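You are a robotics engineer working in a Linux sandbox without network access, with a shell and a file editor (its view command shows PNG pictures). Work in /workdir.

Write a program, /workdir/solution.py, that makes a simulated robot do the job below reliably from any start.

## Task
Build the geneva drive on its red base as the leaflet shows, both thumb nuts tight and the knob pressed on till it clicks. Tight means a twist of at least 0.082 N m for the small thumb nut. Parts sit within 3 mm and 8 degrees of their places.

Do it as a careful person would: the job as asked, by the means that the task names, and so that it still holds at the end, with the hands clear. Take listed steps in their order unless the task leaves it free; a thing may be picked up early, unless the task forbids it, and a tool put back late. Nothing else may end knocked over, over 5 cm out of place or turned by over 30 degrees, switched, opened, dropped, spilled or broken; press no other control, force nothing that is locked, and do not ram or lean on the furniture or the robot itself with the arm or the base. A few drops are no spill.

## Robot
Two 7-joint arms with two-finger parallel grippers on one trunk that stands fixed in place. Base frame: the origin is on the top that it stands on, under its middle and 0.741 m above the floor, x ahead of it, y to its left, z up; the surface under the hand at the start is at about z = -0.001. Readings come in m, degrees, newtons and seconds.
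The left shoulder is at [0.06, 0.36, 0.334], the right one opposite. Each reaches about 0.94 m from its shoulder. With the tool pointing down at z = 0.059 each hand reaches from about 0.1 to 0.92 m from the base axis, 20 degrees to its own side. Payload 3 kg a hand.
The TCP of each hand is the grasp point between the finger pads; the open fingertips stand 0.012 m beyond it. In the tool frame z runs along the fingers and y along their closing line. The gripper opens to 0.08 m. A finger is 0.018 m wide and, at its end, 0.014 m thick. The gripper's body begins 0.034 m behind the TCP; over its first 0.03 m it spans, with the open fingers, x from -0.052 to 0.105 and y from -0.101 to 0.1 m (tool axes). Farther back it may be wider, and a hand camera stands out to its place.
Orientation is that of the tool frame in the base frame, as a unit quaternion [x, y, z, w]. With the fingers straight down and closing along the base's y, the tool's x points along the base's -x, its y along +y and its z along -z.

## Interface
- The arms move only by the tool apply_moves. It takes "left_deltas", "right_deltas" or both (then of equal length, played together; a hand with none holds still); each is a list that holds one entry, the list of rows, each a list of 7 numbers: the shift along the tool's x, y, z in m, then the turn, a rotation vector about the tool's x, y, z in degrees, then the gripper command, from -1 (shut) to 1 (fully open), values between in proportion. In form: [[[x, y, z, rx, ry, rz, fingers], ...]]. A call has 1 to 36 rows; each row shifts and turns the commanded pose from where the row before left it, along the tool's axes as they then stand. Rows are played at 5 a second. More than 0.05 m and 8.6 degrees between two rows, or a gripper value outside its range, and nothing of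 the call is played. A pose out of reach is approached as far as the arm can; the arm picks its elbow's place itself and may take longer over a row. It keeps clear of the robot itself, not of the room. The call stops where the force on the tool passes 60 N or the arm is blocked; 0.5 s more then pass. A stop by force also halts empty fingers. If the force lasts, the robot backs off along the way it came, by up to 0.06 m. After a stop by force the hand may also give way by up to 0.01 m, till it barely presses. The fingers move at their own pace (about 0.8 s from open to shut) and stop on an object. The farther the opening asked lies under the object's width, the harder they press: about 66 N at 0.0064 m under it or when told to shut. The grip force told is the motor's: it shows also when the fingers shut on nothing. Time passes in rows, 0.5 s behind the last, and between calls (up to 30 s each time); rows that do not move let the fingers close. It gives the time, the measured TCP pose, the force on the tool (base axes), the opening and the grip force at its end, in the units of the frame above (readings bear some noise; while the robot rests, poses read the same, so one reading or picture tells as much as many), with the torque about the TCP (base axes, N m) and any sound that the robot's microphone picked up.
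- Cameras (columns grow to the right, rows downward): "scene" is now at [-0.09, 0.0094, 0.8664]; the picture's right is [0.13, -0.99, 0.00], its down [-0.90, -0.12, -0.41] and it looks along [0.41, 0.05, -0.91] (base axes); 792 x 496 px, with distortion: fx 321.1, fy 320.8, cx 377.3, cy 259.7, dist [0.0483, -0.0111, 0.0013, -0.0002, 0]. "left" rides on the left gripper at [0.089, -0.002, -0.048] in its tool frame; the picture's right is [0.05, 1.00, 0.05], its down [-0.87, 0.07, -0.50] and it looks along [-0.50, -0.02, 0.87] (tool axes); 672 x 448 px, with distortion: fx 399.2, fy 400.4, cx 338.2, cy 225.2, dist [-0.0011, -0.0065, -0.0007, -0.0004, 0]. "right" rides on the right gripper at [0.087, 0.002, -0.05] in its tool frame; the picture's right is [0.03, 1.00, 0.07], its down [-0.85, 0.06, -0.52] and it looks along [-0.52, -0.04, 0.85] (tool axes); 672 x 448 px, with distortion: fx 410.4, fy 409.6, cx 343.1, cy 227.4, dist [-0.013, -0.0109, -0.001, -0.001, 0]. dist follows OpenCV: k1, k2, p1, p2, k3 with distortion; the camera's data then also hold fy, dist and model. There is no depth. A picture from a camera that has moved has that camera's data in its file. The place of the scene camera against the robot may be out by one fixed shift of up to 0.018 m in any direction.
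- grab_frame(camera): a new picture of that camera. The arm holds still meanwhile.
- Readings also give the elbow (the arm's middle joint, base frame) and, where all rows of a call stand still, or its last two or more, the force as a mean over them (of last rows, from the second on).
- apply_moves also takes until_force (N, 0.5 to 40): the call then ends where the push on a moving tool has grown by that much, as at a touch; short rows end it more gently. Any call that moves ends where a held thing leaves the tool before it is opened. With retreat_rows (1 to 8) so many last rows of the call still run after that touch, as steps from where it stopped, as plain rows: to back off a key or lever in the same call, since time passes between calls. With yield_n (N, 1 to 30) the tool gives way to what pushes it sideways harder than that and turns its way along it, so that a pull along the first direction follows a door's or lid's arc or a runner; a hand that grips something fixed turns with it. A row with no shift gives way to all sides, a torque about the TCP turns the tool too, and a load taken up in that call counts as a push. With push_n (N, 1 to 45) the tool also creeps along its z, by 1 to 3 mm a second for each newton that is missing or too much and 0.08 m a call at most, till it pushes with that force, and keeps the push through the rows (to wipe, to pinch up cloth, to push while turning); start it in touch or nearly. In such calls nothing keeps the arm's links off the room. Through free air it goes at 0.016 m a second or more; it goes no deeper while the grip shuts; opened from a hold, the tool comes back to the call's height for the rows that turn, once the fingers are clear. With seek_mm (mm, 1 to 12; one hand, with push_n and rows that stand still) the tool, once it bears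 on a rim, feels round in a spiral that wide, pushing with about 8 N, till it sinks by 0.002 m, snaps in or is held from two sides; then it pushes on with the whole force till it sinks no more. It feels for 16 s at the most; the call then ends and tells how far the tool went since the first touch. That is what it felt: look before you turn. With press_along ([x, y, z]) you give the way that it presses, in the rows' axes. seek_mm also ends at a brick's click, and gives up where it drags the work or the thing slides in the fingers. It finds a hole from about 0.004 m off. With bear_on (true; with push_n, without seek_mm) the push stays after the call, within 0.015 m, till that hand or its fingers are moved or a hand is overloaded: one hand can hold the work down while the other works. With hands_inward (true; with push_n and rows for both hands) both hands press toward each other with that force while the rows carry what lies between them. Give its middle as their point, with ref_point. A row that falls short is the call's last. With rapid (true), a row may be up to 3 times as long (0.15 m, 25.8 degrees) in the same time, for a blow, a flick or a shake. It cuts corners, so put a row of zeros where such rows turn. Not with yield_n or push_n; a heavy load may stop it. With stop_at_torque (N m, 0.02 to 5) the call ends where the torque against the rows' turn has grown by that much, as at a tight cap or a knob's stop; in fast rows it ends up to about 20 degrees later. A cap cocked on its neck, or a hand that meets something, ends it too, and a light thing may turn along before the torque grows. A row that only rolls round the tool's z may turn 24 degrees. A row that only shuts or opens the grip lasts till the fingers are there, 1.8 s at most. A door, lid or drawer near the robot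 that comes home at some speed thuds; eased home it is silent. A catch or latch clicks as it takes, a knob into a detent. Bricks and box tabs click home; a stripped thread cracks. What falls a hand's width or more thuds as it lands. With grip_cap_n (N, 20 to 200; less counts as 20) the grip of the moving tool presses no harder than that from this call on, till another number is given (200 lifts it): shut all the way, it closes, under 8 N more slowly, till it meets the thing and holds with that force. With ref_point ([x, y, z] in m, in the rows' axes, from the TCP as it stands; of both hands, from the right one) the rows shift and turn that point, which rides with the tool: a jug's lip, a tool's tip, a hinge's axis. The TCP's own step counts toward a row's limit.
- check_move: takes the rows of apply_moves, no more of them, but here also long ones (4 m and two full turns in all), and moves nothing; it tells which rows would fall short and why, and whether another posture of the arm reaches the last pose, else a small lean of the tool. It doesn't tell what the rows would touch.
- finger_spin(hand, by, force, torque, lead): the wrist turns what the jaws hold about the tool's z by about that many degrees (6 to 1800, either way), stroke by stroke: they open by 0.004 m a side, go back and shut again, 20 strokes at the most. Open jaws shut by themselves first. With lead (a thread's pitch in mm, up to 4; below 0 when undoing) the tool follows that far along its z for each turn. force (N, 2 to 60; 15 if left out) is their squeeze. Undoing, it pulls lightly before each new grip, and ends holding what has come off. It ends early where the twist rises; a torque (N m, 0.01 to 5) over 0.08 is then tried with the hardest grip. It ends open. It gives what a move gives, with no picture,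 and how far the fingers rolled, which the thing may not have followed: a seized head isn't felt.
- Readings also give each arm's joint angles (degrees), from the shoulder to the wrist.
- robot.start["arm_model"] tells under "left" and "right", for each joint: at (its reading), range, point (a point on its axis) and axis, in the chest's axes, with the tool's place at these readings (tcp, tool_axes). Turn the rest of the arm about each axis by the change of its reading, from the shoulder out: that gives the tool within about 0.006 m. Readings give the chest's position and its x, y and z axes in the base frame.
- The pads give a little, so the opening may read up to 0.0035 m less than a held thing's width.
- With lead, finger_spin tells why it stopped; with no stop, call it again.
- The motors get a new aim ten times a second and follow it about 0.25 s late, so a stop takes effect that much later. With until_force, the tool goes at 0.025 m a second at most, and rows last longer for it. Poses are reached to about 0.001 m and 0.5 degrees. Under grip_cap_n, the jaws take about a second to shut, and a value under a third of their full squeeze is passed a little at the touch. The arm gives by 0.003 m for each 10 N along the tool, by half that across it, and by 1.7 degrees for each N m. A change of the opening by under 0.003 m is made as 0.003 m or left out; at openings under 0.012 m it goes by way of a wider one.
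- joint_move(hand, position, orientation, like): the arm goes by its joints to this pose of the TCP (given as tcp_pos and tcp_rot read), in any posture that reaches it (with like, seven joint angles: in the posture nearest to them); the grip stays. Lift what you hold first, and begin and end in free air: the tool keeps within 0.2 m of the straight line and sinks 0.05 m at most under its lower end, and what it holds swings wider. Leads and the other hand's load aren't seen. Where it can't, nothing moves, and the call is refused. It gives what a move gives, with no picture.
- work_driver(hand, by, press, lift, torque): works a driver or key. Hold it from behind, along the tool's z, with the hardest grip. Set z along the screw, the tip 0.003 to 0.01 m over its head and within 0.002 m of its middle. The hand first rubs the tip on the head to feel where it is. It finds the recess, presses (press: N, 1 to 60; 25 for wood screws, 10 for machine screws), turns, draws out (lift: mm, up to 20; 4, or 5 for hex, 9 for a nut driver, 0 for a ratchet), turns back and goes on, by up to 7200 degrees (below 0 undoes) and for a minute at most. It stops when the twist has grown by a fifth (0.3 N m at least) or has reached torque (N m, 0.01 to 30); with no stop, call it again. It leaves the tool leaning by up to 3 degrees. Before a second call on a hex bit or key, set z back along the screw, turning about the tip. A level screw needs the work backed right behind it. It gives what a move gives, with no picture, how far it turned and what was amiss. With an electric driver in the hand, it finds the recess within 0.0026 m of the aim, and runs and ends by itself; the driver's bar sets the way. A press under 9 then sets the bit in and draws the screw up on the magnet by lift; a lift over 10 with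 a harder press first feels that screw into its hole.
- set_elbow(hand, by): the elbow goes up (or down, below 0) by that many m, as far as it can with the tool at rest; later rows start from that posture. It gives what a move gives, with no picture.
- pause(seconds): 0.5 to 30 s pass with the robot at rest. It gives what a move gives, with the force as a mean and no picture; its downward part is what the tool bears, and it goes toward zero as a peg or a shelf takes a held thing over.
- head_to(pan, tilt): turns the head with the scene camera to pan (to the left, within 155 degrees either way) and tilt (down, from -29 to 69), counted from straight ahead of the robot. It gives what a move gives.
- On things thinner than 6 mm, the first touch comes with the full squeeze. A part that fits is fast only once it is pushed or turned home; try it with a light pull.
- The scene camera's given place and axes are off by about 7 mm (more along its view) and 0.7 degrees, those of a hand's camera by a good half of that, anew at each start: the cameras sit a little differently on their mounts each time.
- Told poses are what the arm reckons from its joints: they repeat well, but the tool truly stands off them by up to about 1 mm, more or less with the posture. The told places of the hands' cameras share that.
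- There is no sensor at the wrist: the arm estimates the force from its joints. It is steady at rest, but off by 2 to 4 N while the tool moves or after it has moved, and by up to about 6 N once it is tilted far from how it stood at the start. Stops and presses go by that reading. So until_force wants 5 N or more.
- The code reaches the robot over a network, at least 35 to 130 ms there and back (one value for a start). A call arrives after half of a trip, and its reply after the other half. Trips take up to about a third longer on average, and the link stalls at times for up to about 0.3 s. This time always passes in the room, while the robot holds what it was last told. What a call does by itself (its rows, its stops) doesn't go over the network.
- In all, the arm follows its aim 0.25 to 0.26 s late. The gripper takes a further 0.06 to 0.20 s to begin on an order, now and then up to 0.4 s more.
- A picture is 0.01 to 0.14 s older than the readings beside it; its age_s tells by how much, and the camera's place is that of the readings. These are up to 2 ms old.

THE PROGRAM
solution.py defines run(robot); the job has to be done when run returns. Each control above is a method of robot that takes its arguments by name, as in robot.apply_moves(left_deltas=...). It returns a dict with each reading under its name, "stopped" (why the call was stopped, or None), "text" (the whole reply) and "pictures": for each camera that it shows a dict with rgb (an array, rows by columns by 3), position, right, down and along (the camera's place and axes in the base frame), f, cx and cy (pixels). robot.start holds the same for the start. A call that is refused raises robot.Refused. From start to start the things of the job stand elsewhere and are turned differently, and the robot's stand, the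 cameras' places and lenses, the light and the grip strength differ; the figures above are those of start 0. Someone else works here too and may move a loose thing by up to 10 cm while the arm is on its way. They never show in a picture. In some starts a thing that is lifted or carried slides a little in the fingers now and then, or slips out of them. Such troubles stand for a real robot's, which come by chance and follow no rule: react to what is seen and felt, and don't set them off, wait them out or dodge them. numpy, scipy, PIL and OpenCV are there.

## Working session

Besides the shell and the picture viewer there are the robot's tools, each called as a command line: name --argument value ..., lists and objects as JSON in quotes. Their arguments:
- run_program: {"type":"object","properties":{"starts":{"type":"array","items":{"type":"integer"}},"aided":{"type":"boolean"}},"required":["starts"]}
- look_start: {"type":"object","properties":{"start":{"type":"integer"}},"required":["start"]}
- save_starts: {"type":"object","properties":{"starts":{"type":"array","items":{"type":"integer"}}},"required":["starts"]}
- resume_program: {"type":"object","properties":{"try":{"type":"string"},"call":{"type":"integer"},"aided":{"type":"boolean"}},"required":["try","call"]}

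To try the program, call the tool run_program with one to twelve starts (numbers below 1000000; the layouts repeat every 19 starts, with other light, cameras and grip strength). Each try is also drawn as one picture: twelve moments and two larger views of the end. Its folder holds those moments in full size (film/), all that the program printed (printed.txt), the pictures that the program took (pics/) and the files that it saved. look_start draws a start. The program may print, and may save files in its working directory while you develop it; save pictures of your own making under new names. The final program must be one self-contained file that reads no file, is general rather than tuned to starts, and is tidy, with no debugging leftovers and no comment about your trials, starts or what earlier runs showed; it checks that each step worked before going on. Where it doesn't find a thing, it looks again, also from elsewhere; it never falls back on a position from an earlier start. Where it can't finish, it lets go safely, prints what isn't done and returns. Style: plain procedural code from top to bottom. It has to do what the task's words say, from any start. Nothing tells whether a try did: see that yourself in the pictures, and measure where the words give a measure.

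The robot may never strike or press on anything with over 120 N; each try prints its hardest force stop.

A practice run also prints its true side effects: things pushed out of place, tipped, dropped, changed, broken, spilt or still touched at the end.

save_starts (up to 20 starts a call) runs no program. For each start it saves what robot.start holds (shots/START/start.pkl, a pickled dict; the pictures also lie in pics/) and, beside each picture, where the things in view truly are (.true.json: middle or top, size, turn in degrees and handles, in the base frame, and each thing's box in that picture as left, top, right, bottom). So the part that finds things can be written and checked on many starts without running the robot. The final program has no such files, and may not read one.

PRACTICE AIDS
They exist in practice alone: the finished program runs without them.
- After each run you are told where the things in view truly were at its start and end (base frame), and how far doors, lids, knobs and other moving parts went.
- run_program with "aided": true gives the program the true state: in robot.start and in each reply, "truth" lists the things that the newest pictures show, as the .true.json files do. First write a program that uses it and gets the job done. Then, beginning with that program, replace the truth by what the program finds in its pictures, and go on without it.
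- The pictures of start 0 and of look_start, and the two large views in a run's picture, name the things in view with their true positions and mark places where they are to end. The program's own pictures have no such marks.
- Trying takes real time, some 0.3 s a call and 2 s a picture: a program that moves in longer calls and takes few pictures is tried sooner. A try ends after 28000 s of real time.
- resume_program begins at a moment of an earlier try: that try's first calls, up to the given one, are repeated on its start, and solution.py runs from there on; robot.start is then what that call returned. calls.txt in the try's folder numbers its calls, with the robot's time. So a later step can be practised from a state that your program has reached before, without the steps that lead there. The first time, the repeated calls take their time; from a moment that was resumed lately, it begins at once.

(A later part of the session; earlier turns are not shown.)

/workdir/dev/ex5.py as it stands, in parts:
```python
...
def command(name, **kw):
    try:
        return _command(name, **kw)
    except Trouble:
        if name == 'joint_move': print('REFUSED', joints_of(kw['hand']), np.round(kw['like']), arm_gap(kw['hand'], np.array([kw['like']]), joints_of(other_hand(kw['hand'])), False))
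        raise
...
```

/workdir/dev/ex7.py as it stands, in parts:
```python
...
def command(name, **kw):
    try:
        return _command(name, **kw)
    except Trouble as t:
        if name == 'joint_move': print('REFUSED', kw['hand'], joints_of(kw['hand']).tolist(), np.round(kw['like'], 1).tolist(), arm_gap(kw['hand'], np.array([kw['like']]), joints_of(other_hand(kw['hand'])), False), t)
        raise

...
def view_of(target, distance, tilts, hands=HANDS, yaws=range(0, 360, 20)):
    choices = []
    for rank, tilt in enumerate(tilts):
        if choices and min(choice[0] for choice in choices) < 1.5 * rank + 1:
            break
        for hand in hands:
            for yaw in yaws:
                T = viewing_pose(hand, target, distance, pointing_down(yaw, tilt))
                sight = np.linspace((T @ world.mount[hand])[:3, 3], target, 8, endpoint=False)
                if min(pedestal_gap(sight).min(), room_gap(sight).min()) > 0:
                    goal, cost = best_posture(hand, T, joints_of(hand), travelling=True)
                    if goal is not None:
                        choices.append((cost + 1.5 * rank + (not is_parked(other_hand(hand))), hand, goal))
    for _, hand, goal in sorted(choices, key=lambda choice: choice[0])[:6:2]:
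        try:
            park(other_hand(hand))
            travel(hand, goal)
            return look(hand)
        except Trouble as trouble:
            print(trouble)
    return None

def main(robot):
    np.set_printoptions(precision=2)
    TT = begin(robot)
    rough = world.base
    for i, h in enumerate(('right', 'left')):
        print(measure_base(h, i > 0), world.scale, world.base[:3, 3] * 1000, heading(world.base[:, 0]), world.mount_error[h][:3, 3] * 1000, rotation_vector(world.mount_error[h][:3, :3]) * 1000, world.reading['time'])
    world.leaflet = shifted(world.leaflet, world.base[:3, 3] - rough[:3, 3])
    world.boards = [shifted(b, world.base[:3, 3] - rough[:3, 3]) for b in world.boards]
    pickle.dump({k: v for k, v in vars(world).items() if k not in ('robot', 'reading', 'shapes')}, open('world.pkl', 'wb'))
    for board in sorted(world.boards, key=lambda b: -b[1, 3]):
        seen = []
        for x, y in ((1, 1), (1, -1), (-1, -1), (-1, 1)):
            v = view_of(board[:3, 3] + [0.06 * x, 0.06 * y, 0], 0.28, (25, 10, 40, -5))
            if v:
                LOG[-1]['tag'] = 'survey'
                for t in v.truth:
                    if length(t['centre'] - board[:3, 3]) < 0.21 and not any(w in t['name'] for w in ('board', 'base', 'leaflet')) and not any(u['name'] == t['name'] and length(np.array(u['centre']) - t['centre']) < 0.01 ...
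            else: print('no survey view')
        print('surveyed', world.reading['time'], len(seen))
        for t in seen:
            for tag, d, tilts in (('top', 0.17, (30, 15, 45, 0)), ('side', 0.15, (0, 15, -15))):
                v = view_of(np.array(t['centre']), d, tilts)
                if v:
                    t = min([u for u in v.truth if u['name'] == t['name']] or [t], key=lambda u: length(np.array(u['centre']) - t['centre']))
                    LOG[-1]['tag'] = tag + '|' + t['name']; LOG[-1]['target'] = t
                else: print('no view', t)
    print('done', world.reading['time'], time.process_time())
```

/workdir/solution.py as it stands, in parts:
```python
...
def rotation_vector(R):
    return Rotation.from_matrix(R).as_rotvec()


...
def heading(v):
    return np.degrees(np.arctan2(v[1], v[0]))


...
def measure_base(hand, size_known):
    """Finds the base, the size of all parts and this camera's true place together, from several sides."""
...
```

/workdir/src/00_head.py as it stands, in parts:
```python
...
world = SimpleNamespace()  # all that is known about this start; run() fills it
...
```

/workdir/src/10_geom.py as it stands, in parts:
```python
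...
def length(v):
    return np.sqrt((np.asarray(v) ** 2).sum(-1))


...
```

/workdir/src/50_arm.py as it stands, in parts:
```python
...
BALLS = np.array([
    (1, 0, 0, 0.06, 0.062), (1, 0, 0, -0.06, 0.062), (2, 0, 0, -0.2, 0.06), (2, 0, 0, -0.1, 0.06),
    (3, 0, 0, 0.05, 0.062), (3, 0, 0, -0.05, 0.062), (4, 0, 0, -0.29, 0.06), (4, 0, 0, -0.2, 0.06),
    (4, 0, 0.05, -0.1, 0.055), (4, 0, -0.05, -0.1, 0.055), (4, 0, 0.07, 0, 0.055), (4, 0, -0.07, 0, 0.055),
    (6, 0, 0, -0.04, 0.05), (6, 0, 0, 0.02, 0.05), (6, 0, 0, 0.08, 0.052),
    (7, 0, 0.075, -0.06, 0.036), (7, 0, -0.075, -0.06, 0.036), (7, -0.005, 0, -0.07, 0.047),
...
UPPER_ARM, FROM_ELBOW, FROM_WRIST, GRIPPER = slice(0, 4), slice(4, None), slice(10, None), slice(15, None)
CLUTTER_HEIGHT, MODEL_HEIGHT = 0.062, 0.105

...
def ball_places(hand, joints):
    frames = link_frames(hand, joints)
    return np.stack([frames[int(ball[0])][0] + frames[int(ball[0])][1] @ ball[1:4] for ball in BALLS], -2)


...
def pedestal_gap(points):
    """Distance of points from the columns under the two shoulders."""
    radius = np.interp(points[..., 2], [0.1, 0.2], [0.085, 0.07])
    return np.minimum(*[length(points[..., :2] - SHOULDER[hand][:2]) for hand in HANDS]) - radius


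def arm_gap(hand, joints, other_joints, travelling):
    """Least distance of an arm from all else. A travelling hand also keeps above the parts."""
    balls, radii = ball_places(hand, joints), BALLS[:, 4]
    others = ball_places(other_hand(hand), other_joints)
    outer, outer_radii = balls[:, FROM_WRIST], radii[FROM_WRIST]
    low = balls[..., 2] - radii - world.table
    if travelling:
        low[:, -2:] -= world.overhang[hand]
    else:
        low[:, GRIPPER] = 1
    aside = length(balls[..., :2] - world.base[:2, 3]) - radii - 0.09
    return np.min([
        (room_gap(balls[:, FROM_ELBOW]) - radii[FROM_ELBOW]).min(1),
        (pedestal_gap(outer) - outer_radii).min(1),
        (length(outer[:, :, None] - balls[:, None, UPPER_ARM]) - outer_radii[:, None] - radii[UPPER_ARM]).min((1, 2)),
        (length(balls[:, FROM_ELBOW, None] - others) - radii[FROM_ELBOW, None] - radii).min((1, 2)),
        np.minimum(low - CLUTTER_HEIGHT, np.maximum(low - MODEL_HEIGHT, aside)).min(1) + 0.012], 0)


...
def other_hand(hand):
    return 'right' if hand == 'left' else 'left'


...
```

run_program --starts '[38,41,43]' --aided true

```text
start 38: the program ran to its end; ended at 124 s after 96 calls; force stops 0; side effects: none; picture: runs/012_start38/film.png
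truly, at the start (base frame, m): model base middle [0.27, 0.071, 0.039], turned -123.0 degrees; short collar middle [0.249, 0.401, 0.018], turned 180.0 degrees; tall collar middle [0.388, 0.424, 0.023], turned 64.0 degrees; drive arm middle [0.435, 0.403, 0.032], turned -82.0 degrees; drive pin middle [0.277, 0.475, 0.012], turned -114.0 degrees; lock cam middle [0.345, 0.235, 0.02], turned -67.0 degrees; star wheel middle [0.223, -0.088, 0.022], turned 3.0 degrees; blue crank middle [0.317, -0.162, 0.022], turned 92.0 degrees; small thumb nut middle [0.116, -0.136, 0.02], turned -13.0 degrees; small thumb nut middle [0.108, -0.204, 0.02], turned 107.0 degrees; crank knob middle [0.339, -0.382, 0.009], turned 140.0 degrees; geneva drive leaflet middle [0.524, -0.039, 0.132], turned -103.0 degrees; cam board middle [0.355, 0.352, 0.006], turned -78.0 degrees; star board middle [0.22, -0.178, 0.006], turned -117.0 degrees
truly, at the end (base frame, m): model base middle [0.27, 0.071, 0.039], turned -123.0 degrees; short collar middle [0.249, 0.401, 0.018], turned 180.0 degrees; tall collar middle [0.388, 0.424, 0.023], turned 64.0 degrees; drive pin middle [0.277, 0.475, 0.012], turned -114.0 degrees; lock cam middle [0.345, 0.235, 0.02], turned -67.0 degrees; star wheel middle [0.223, -0.088, 0.022], turned 3.0 degrees; blue crank middle [0.317, -0.162, 0.022], turned 92.0 degrees; small thumb nut middle [0.116, -0.136, 0.02], turned -13.0 degrees; small thumb nut middle [0.108, -0.204, 0.02], turned 107.0 degrees; crank knob middle [0.339, -0.382, 0.009], turned 140.0 degrees; star board middle [0.22, -0.178, 0.006], turned -117.0 degrees; geneva drive leaflet middle [0.524, -0.039, 0.132], turned -103.0 degrees
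True 1.0185158829853767 [270.36  70.62  -0.05] -123.67248592545985 [  0.27   2.58 -13.49] [ 5.35 -2.45  2.2 ] 20.8
True 1.0185229707347536 [270.37  70.76  -0.75] -123.29021672024376 [2.42 4.81 7.76] [-6.74 -2.15  2.35] 38.6
surveyed 46.1 5
surveyed 99.0 4
done 123.4 4.632867411

start 41: the program ran to its end; ended at 120 s after 102 calls; force stops 0; side effects: none; picture: runs/012_start41/film.png
truly, at the start (base frame, m): model base middle [0.33, -0.011, 0.035], turned -173.0 degrees; short collar middle [0.38, 0.4, 0.014], turned 34.0 degrees; tall collar middle [0.338, 0.406, 0.019], turned -1.0 degrees; drive arm middle [0.249, 0.321, 0.028], turned -175.0 degrees; drive pin middle [0.386, 0.197, 0.009], turned 164.0 degrees; lock cam middle [0.248, 0.2, 0.018], turned -157.0 degrees; star wheel middle [0.267, -0.133, 0.017], turned -173.0 degrees; blue crank middle [0.257, -0.297, 0.018], turned 89.0 degrees; small thumb nut middle [0.444, -0.296, 0.007], turned -169.0 degrees; small thumb nut middle [0.365, -0.249, 0.017], turned -103.0 degrees; crank knob middle [0.273, -0.205, 0.017], turned 149.0 degrees; geneva drive leaflet middle [0.595, -0.014, 0.129], turned -88.0 degrees; star board middle [0.327, -0.241, 0.002], turned -93.0 degrees; cam board middle [0.326, 0.317, 0.002], turned -82.0 degrees
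truly, at the end (base frame, m): model base middle [0.33, -0.011, 0.035], turned -173.0 degrees; short collar middle [0.38, 0.4, 0.014], turned 34.0 degrees; drive arm middle [0.249, 0.321, 0.028], turned -175.0 degrees; drive pin middle [0.386, 0.197, 0.009], turned 164.0 degrees; lock cam middle [0.248, 0.2, 0.018], turned -157.0 degrees; star wheel middle [0.267, -0.133, 0.017], turned -173.0 degrees; blue crank middle [0.257, -0.297, 0.018], turned 89.0 degrees; small thumb nut middle [0.444, -0.296, 0.007], turned -169.0 degrees; small thumb nut middle [0.365, -0.249, 0.017], turned -103.0 degrees; crank knob middle [0.273, -0.205, 0.017], turned 149.0 degrees; star board middle [0.327, -0.241, 0.002], turned -93.0 degrees; geneva drive leaflet middle [0.595, -0.014, 0.129], turned -88.0 degrees
True 0.985565505810522 [329.73 -11.43  -4.08] -172.63082734951323 [ 2.34  1.11 -1.55] [-2.81  3.42 -1.3 ] 20.9
True 0.9855693116960385 [329.37 -11.2   -4.19] -172.72263520214062 [ 4.49 -1.24  5.52] [ 1.24 -0.86  0.29] 45.5
surveyed 52.8 5
REFUSED right [3.2, 8.9, 24.9, 102.0, -23.4, 80.0, -19.1] [37.9, 57.7, 48.1, 84.0, -46.8, 59.6, 37.0] [0.02] joint_move was refused: it found no way there; nothing moved
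joint_move was refused: it found no way there; nothing moved
REFUSED right [3.2, 8.9, 24.9, 102.0, -23.4, 80.0, -19.1] [40.4, 53.2, 42.5, 87.2, -40.8, 55.9, 75.0] [0.02] joint_move was refused: it found no way there; nothing moved
joint_move was refused: it found no way there; nothing moved
REFUSED right [20.3, 36.0, 39.4, 91.7, -38.9, 72.1, -29.5] [35.2, 64.7, 57.3, 80.8, -56.7, 65.5, -39.0] [0.02] joint_move was refused: it found no way there; nothing moved
joint_move was refused: it found no way there; nothing moved
no view {'name': 'drive arm', 'centre': [0.249, 0.321, 0.028], 'size': [0.084, 0.025, 0.039], 'yaw': -175.0, 'tilt': 0, 'foot_top_z': [0.008, 0.048]}
REFUSED right [64.1, 49.7, 5.9, 75.7, 0.2, 84.3, 9.3] [66.7, 39.2, 3.5, 96.4, -0.4, 59.3, 10.2] [0.03] joint_move was refused: it found no way there; nothing moved
joint_move was refused: it found no way there; nothing moved
surveyed 85.7 5
REFUSED left [38.4, 33.0, 30.5, 99.9, -28.3, 56.1, -48.0] [49.8, 44.7, 27.6, 94.9, -26.5, 47.0, -51.0] [0.02] joint_move was refused: it found no way there; nothing moved
joint_move was refused: it found no way there; nothing moved
done 119.9 4.583509797

start 43: the program ran to its end; ended at 144 s after 115 calls; force stops 0; side effects: none; picture: runs/012_start43/film.png
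truly, at the start (base frame, m): model base middle [0.247, -0.02, 0.041], turned 30.0 degrees; short collar middle [0.212, 0.187, 0.018], turned -39.0 degrees; tall collar middle [0.397, -0.192, 0.024], turned -142.0 degrees; drive arm middle [0.373, -0.298, 0.033], turned 59.0 degrees; drive pin middle [0.416, -0.417, 0.025], turned -137.0 degrees; lock cam middle [0.504, -0.304, 0.024], turned -13.0 degrees; star wheel middle [0.085, 0.179, 0.022], turned 61.0 degrees; blue crank middle [0.208, 0.269, 0.022], turned -145.0 degrees; small thumb nut middle [0.155, 0.116, 0.021], turned -63.0 degrees; small thumb nut middle [0.362, -0.232, 0.021], turned -43.0 degrees; crank knob middle [0.39, -0.434, 0.022], turned 46.0 degrees; geneva drive leaflet middle [0.477, 0.166, 0.131], turned -59.0 degrees; cam board middle [0.437, -0.29, 0.005], turned -59.0 degrees
truly, at the end (base frame, m): model base middle [0.247, -0.02, 0.041], turned 30.0 degrees; short collar middle [0.261, 0.166, 0.018], turned -47.0 degrees; tall collar middle [0.397, -0.192, 0.024], turned -142.0 degrees; drive arm middle [0.373, -0.298, 0.033], turned 59.0 degrees; drive pin middle [0.416, -0.417, 0.025], turned -137.0 degrees; lock cam middle [0.504, -0.304, 0.024], turned -13.0 degrees; star wheel middle [0.085, 0.179, 0.022], turned 61.0 degrees; blue crank middle [0.208, 0.269, 0.022], turned -145.0 degrees; small thumb nut middle [0.155, 0.116, 0.021], turned -63.0 degrees; small thumb nut middle [0.362, -0.232, 0.021], turned -43.0 degrees; crank knob middle [0.39, -0.434, 0.022], turned 46.0 degrees; cam board middle [0.437, -0.29, 0.005], turned -59.0 degrees
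True 1.0727953492764926 [247.38 -20.41  -1.89] 30.00481501984382 [-0.11  0.88 -1.11] [  0.23   5.11 -11.19] 21.9
True 1.0728071649187743 [246.81 -20.01  -1.35] 30.189318800665387 [0.52 1.08 0.12] [-5.3  -3.52 -2.66] 45.4
surveyed 52.8 4
REFUSED right [73.6, 25.7, 1.0, 123.7, -0.7, 30.8, -64.8] [74.1, 25.3, 3.2, 121.1, 38.8, 48.1, 47.0] [0.02] joint_move was refused: it found no way there; nothing moved
joint_move was refused: it found no way there; nothing moved
REFUSED left [15.4, -33.0, 0.0, 146.0, 13.3, 80.4, -28.6] [-30.0, -55.0, 0.0, 120.0, 0.0, 115.0, -75.0] [-0.] joint_move was refused: it found no way there; nothing moved
joint_move was refused: it found no way there; nothing moved
REFUSED left [1.7, -21.8, 51.2, 160.5, -84.5, 12.6, 48.0] [-6.8, -17.1, 78.1, 168.0, -131.9, -22.8, 85.0] [0.02] joint_move was refused: it found no way there; nothing moved
joint_move was refused: it found no way there; nothing moved
REFUSED right [33.5, 37.7, 33.0, 124.7, -48.6, -0.8, -174.4] [41.1, 44.2, 39.0, 103.0, -37.3, 46.4, -181.0] [0.02] joint_move was refused: it found no way there; nothing moved
joint_move was refused: it found no way there; nothing moved
REFUSED right [33.5, 37.7, 33.0, 124.7, -48.6, -0.8, -174.4] [66.7, 35.6, 10.7, 105.8, -9.8, 39.4, -97.0] [0.01] joint_move was refused: it found no way there; nothing moved
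joint_move was refused: it found no way there; nothing moved
REFUSED right [33.5, 37.7, 33.0, 124.7, -48.6, -0.8, -174.4] [67.2, 35.8, 10.3, 105.6, -9.5, 39.5, -57.0] [0.01] joint_move was refused: it found no way there; nothing moved
joint_move was refused: it found no way there; nothing moved
no view {'name': 'blue crank', 'centre': [0.208, 0.269, 0.022], 'size': [0.067, 0.025, 0.021], 'yaw': -145.0, 'tilt': 0, 'foot_top_z': [0.012, 0.033]}
surveyed 119.8 6
done 143.5 4.996704644
```

```bash
cd /workdir && cat > dev/t7.py <<'E'
exec(open('/workdir/dev/load.py').read())
import re
def parts(hand,q):
    q=np.array([q]); balls,radii=ball_places(hand,q)[0],BALLS[:,4]; others=ball_places(other_hand(hand),world.parked[other_hand(hand)])
    d=length(balls[4:,None]-others)-radii[4:,None]-radii; i,j=np.unravel_index(d.argmin(),d.shape)
    s=length(balls[10:,None]-balls[:4])-radii[10:,None]-radii[:4]; a,b=np.unravel_index(s.argmin(),s.shape)
    p=pedestal_gap(balls[10:])-radii[10:]; t=length(balls[4:,:2])-0.06-radii[4:]
    return min(d.min(),s.min(),p.min(),t.min()),f'other {d.min():.3f} ({i+4},{j}) self {s.min():.3f} ({a+10},{b}) ped {p.min():.3f} ({p.argmin()+10} z {balls[p.argmin()+10,2]:.2f} y {balls[p.argmin()+10,1]:.2f}) trunk {t.min():.3f} ({t.argmin()+4})'
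acc=[]
for d in sorted(sum([glob.glob(f'/workdir/runs/{r}_start*') for r in sys.argv[1:]],[])):
    vars(world).update(pickle.load(open(d+'/world.pkl','rb')))
    for l in open(d+'/printed.txt'):
        if l.startswith('REFUSED'):
            h=l.split()[1]; a,b=[eval(x) for x in re.findall(r'\[[^\]]*\]',l)[:2]]
            print(d[-7:],h,np.round(b).astype(int),parts(h,b)[1],'| start %.3f'%parts(h,a)[0])
    for l in pickle.load(open(d+'/log.pkl','rb')):
        if l['hand']!='scene': acc.append((*parts(l['hand'],l['joints']),l['hand'],np.round(l['joints']).astype(int)))
for a in sorted(acc,key=lambda a:a[0])[:24]: print('ok',*a[1:])
E
python3 dev/t7.py 012
```

```text
start41 right [ 38  58  48  84 -47  60  37] other 0.024 (10,1) self 0.379 (10,3) ped 0.025 (15 z 0.16 y 0.36) trunk 0.126 (5) | start 0.194
start41 right [ 40  53  42  87 -41  56  75] other 0.024 (10,1) self 0.377 (10,3) ped 0.032 (18 z 0.16 y 0.29) trunk 0.113 (5) | start 0.194
start41 right [ 35  65  57  81 -57  66 -39] other 0.016 (10,1) self 0.380 (10,3) ped 0.053 (15 z 0.16 y 0.28) trunk 0.143 (5) | start 0.181
start41 right [67 39  4 96  0 59 10] other 0.028 (10,1) self 0.383 (10,3) ped 0.060 (15 z 0.15 y 0.28) trunk 0.028 (5) | start 0.031
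start41 left [ 50  45  28  95 -26  47 -51] other 0.024 (11,0) self 0.373 (11,3) ped 0.071 (11 z 0.30 y -0.21) trunk 0.075 (4) | start 0.105
start43 right [ 74  25   3 121  39  48  47] other 0.029 (10,1) self 0.321 (11,2) ped 0.022 (15 z 0.15 y 0.26) trunk 0.025 (6) | start 0.027
start43 left [-30 -55   0 120   0 115 -75] other 0.397 (4,5) self 0.248 (20,1) ped -0.002 (10 z 0.82 y 0.47) trunk 0.111 (4) | start 0.156
start43 left [  -7  -17   78  168 -132  -23   85] other 0.261 (10,0) self 0.021 (12,1) ped 0.019 (18 z 0.16 y 0.24) trunk 0.021 (10) | start 0.057
start43 right [  41   44   39  103  -37   46 -181] other 0.016 (12,1) self 0.357 (10,3) ped 0.017 (16 z 0.15 y 0.26) trunk 0.099 (8) | start 0.066
start43 right [ 67  36  11 106 -10  39 -97] other 0.012 (12,1) self 0.365 (10,3) ped 0.035 (16 z 0.15 y 0.34) trunk 0.026 (5) | start 0.066
start43 right [ 67  36  10 106 -10  40 -57] other 0.011 (12,1) self 0.366 (10,3) ped 0.045 (17 z 0.16 y 0.27) trunk 0.024 (5) | start 0.066
ok other 0.176 (12,0) self 0.175 (11,1) ped 0.190 (11 z 0.33 y 0.05) trunk 0.014 (11) left [ 51   2  16 152 -24  25  96]
ok other 0.075 (12,1) self 0.319 (11,2) ped 0.063 (15 z 0.15 y 0.20) trunk 0.016 (8) right [ 74  22   1 128  12  43  26]
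ok other 0.290 (10,1) self 0.089 (11,1) ped 0.074 (11 z 0.29 y -0.20) trunk 0.016 (10) right [ 58  -5  13 172  30  26  22]
ok other 0.051 (13,0) self 0.330 (10,2) ped 0.024 (18 z 0.18 y -0.23) trunk 0.019 (9) left [ 62  26  18 124  14  30  86]
ok other 0.193 (12,1) self 0.186 (10,0) ped 0.174 (10 z 0.40 y -0.07) trunk 0.020 (10) right [ 71 -13  -3 153 -31  53 -49]
ok other 0.305 (10,1) self 0.023 (18,0) ped 0.038 (18 z 0.27 y -0.24) trunk 0.045 (8) right [  8 -51  52 172  38  79 -20]
ok other 0.195 (16,0) self 0.210 (11,1) ped 0.210 (16 z 0.19 y -0.06) trunk 0.023 (11) left [ 58   1   8 152   0  26   7]
ok other 0.056 (10,1) self 0.380 (10,3) ped 0.024 (16 z 0.14 y 0.34) trunk 0.137 (5) right [  37   64   47   82  -51   42 -184]
ok other 0.231 (12,1) self 0.188 (10,0) ped 0.187 (10 z 0.32 y -0.06) trunk 0.024 (10) right [ 65   1   0 158  -1  21  87]
ok other 0.132 (12,1) self 0.251 (10,0) ped 0.160 (15 z 0.18 y 0.17) trunk 0.025 (10) right [ 64  11   4 141 -23  28  95]
ok other 0.076 (13,1) self 0.224 (10,0) ped 0.039 (18 z 0.17 y 0.21) trunk 0.025 (10) right [   7   63   71  130  -75   44 -194]
ok other 0.028 (11,0) self 0.375 (11,3) ped 0.026 (15 z 0.15 y -0.31) trunk 0.077 (4) left [  49   46   28   93  -27   48 -172]
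ok other 0.059 (12,1) self 0.340 (10,3) ped 0.102 (17 z 0.16 y 0.19) trunk 0.027 (8) right [ 74  26   1 124  -1  31 -65]
ok other 0.220 (13,0) self 0.198 (11,1) ped 0.207 (10 z 0.34 y 0.10) trunk 0.027 (11) left [ 55   0  10 154   0  26 -80]
ok other 0.048 (10,1) self 0.394 (10,3) ped 0.081 (10 z 0.28 y 0.26) trunk 0.029 (5) right [ 64  52   6  74 -28  76 -39]
ok other 0.038 (10,1) self 0.404 (11,3) ped 0.068 (15 z 0.15 y 0.29) trunk 0.031 (5) right [64 50  6 76  0 84  9]
ok other 0.238 (15,1) self 0.157 (18,0) ped 0.149 (18 z 0.27 y -0.12) trunk 0.031 (10) right [ 59 -15   4 158  12  61  15]
ok other 0.243 (16,0) self 0.125 (10,0) ped 0.116 (10 z 0.40 y 0.18) trunk 0.032 (11) left [ 63 -25   2 165  21  60  30]
ok other 0.100 (10,1) self 0.388 (10,3) ped 0.112 (10 z 0.22 y 0.22) trunk 0.036 (5) right [  64   53    2   85  -18   12 -158]
ok other 0.039 (10,1) self 0.349 (11,3) ped 0.058 (15 z 0.15 y 0.22) trunk 0.038 (5) right [ 70  28   2 114  16  65  22]
ok other 0.073 (11,0) self 0.354 (10,3) ped 0.082 (15 z 0.15 y -0.24) trunk 0.038 (4) left [  69   30    0  116    1   34 -172]
ok other 0.259 (15,1) self 0.159 (11,1) ped 0.163 (10 z 0.32 y -0.08) trunk 0.039 (10) right [ 67  -2  -5 162  -1  20  -1]
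ok other 0.214 (12,1) self 0.183 (10,0) ped 0.176 (10 z 0.32 y -0.07) trunk 0.040 (10) right [ 69   1  -6 156 -19  29 -49]
ok other 0.220 (12,1) self 0.214 (11,1) ped 0.208 (18 z 0.19 y -0.09) trunk 0.041 (10) right [ 67   2  -5 152  -3  35  -8]
```

View /workdir/runs/012_start43/film.png

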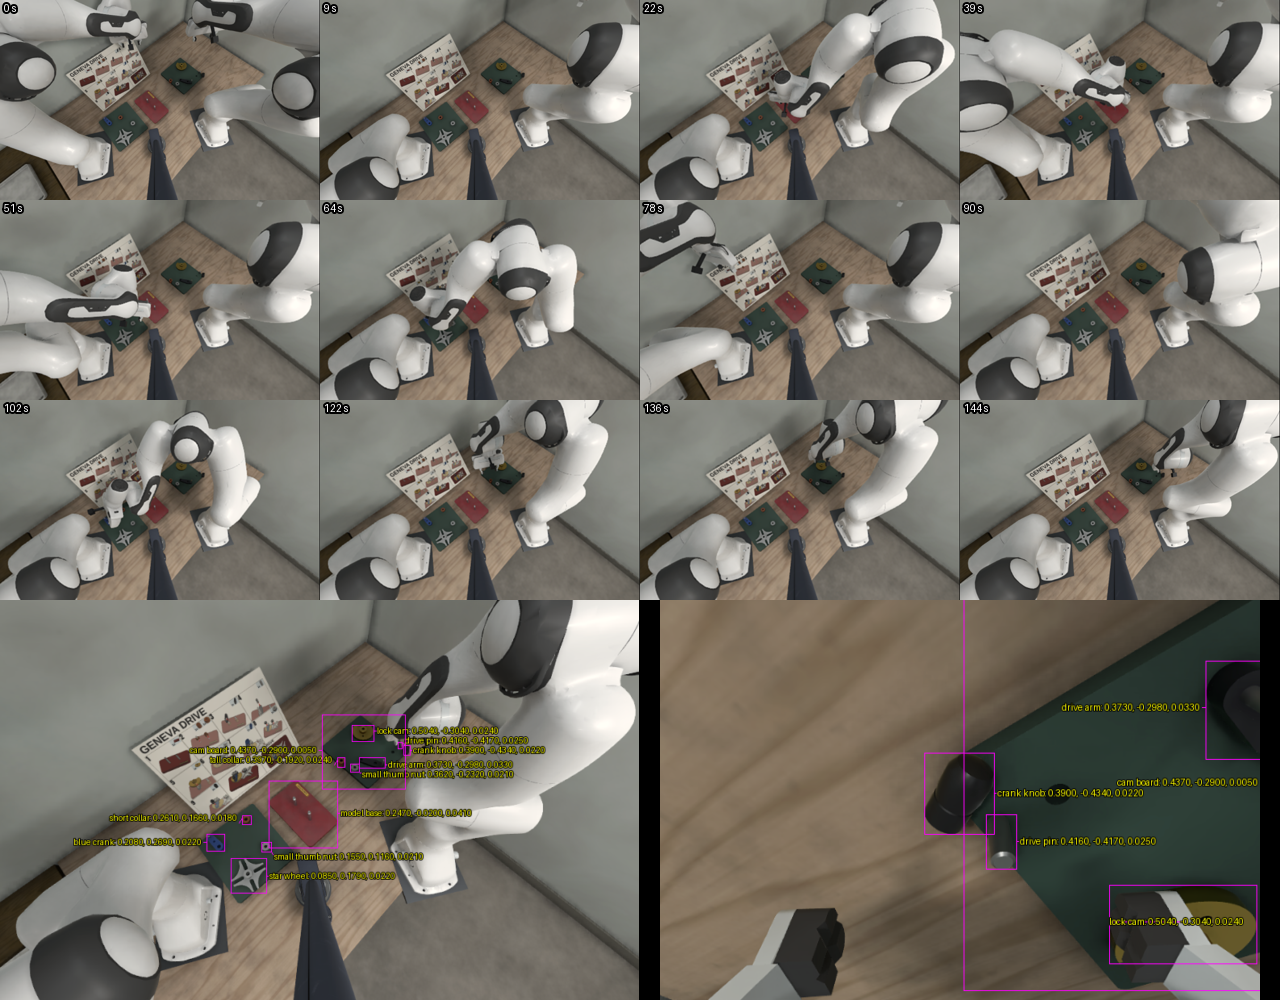

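```bash
cd /workdir && python3 - <<'E'
p='src/50_arm.py'; s=open(p).read()
s=s.replace("radius = np.interp(points[..., 2], [0.1, 0.2], [0.085, 0.07])","radius = np.interp(points[..., 2], [0.1, 0.2, 0.4, 0.6], [0.085, 0.07, 0.07, -0.1])")
s=s.replace("""        (length(outer[:, :, None] - balls[:, None, UPPER_ARM]) - outer_radii[:, None] - radii[UPPER_ARM]).min((1, 2)),
        (length(balls[:, FROM_ELBOW, None] - others) - radii[FROM_ELBOW, None] - radii).min((1, 2)),""",
"""        (length(outer[:, :, None] - balls[:, None, UPPER_ARM]) - outer_radii[:, None] - wide[UPPER_ARM]).min((1, 2)),
        (length(balls[:, FROM_ELBOW, None] - others) - radii[FROM_ELBOW, None] - wide).min((1, 2)),""")
s=s.replace("    outer, outer_radii = balls[:, FROM_WRIST], radii[FROM_WRIST]\n","    outer, outer_radii, wide = balls[:, FROM_WRIST], radii[FROM_WRIST], radii + ARM_MARGIN\n")
s=s.replace("CLUTTER_HEIGHT, MODEL_HEIGHT = 0.062, 0.105","ARM_MARGIN = 0.023  # the robot refuses to bring its links nearer to each other\nCLUTTER_HEIGHT, MODEL_HEIGHT = 0.062, 0.105")
open(p,'w').write(s)
p='dev/ex7.py'; s=open(p).read()
s=s.replace("        print(measure_base(h, i > 0), world.scale, world.base[:3, 3] * 1000, heading(world.base[:, 0]), world.mount_error[h][:3, 3] * 1000, rotation_vector(world.mount_error[h][:3, :3]) * 1000, world.reading['time'])","        print(measure_base(h, i > 0), world.base[:3, 3] * 1000, round(heading(world.base[:, 0]), 1))")
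s=s.replace("        print('surveyed', world.reading['time'], len(seen))\n","").replace(", False), t)",", False))").replace("            print(trouble)","            pass")
open(p,'w').write(s)
E
cat src/[0-8]*.py dev/rec.py dev/ex7.py > solution.py
```

```text
(no output)
```

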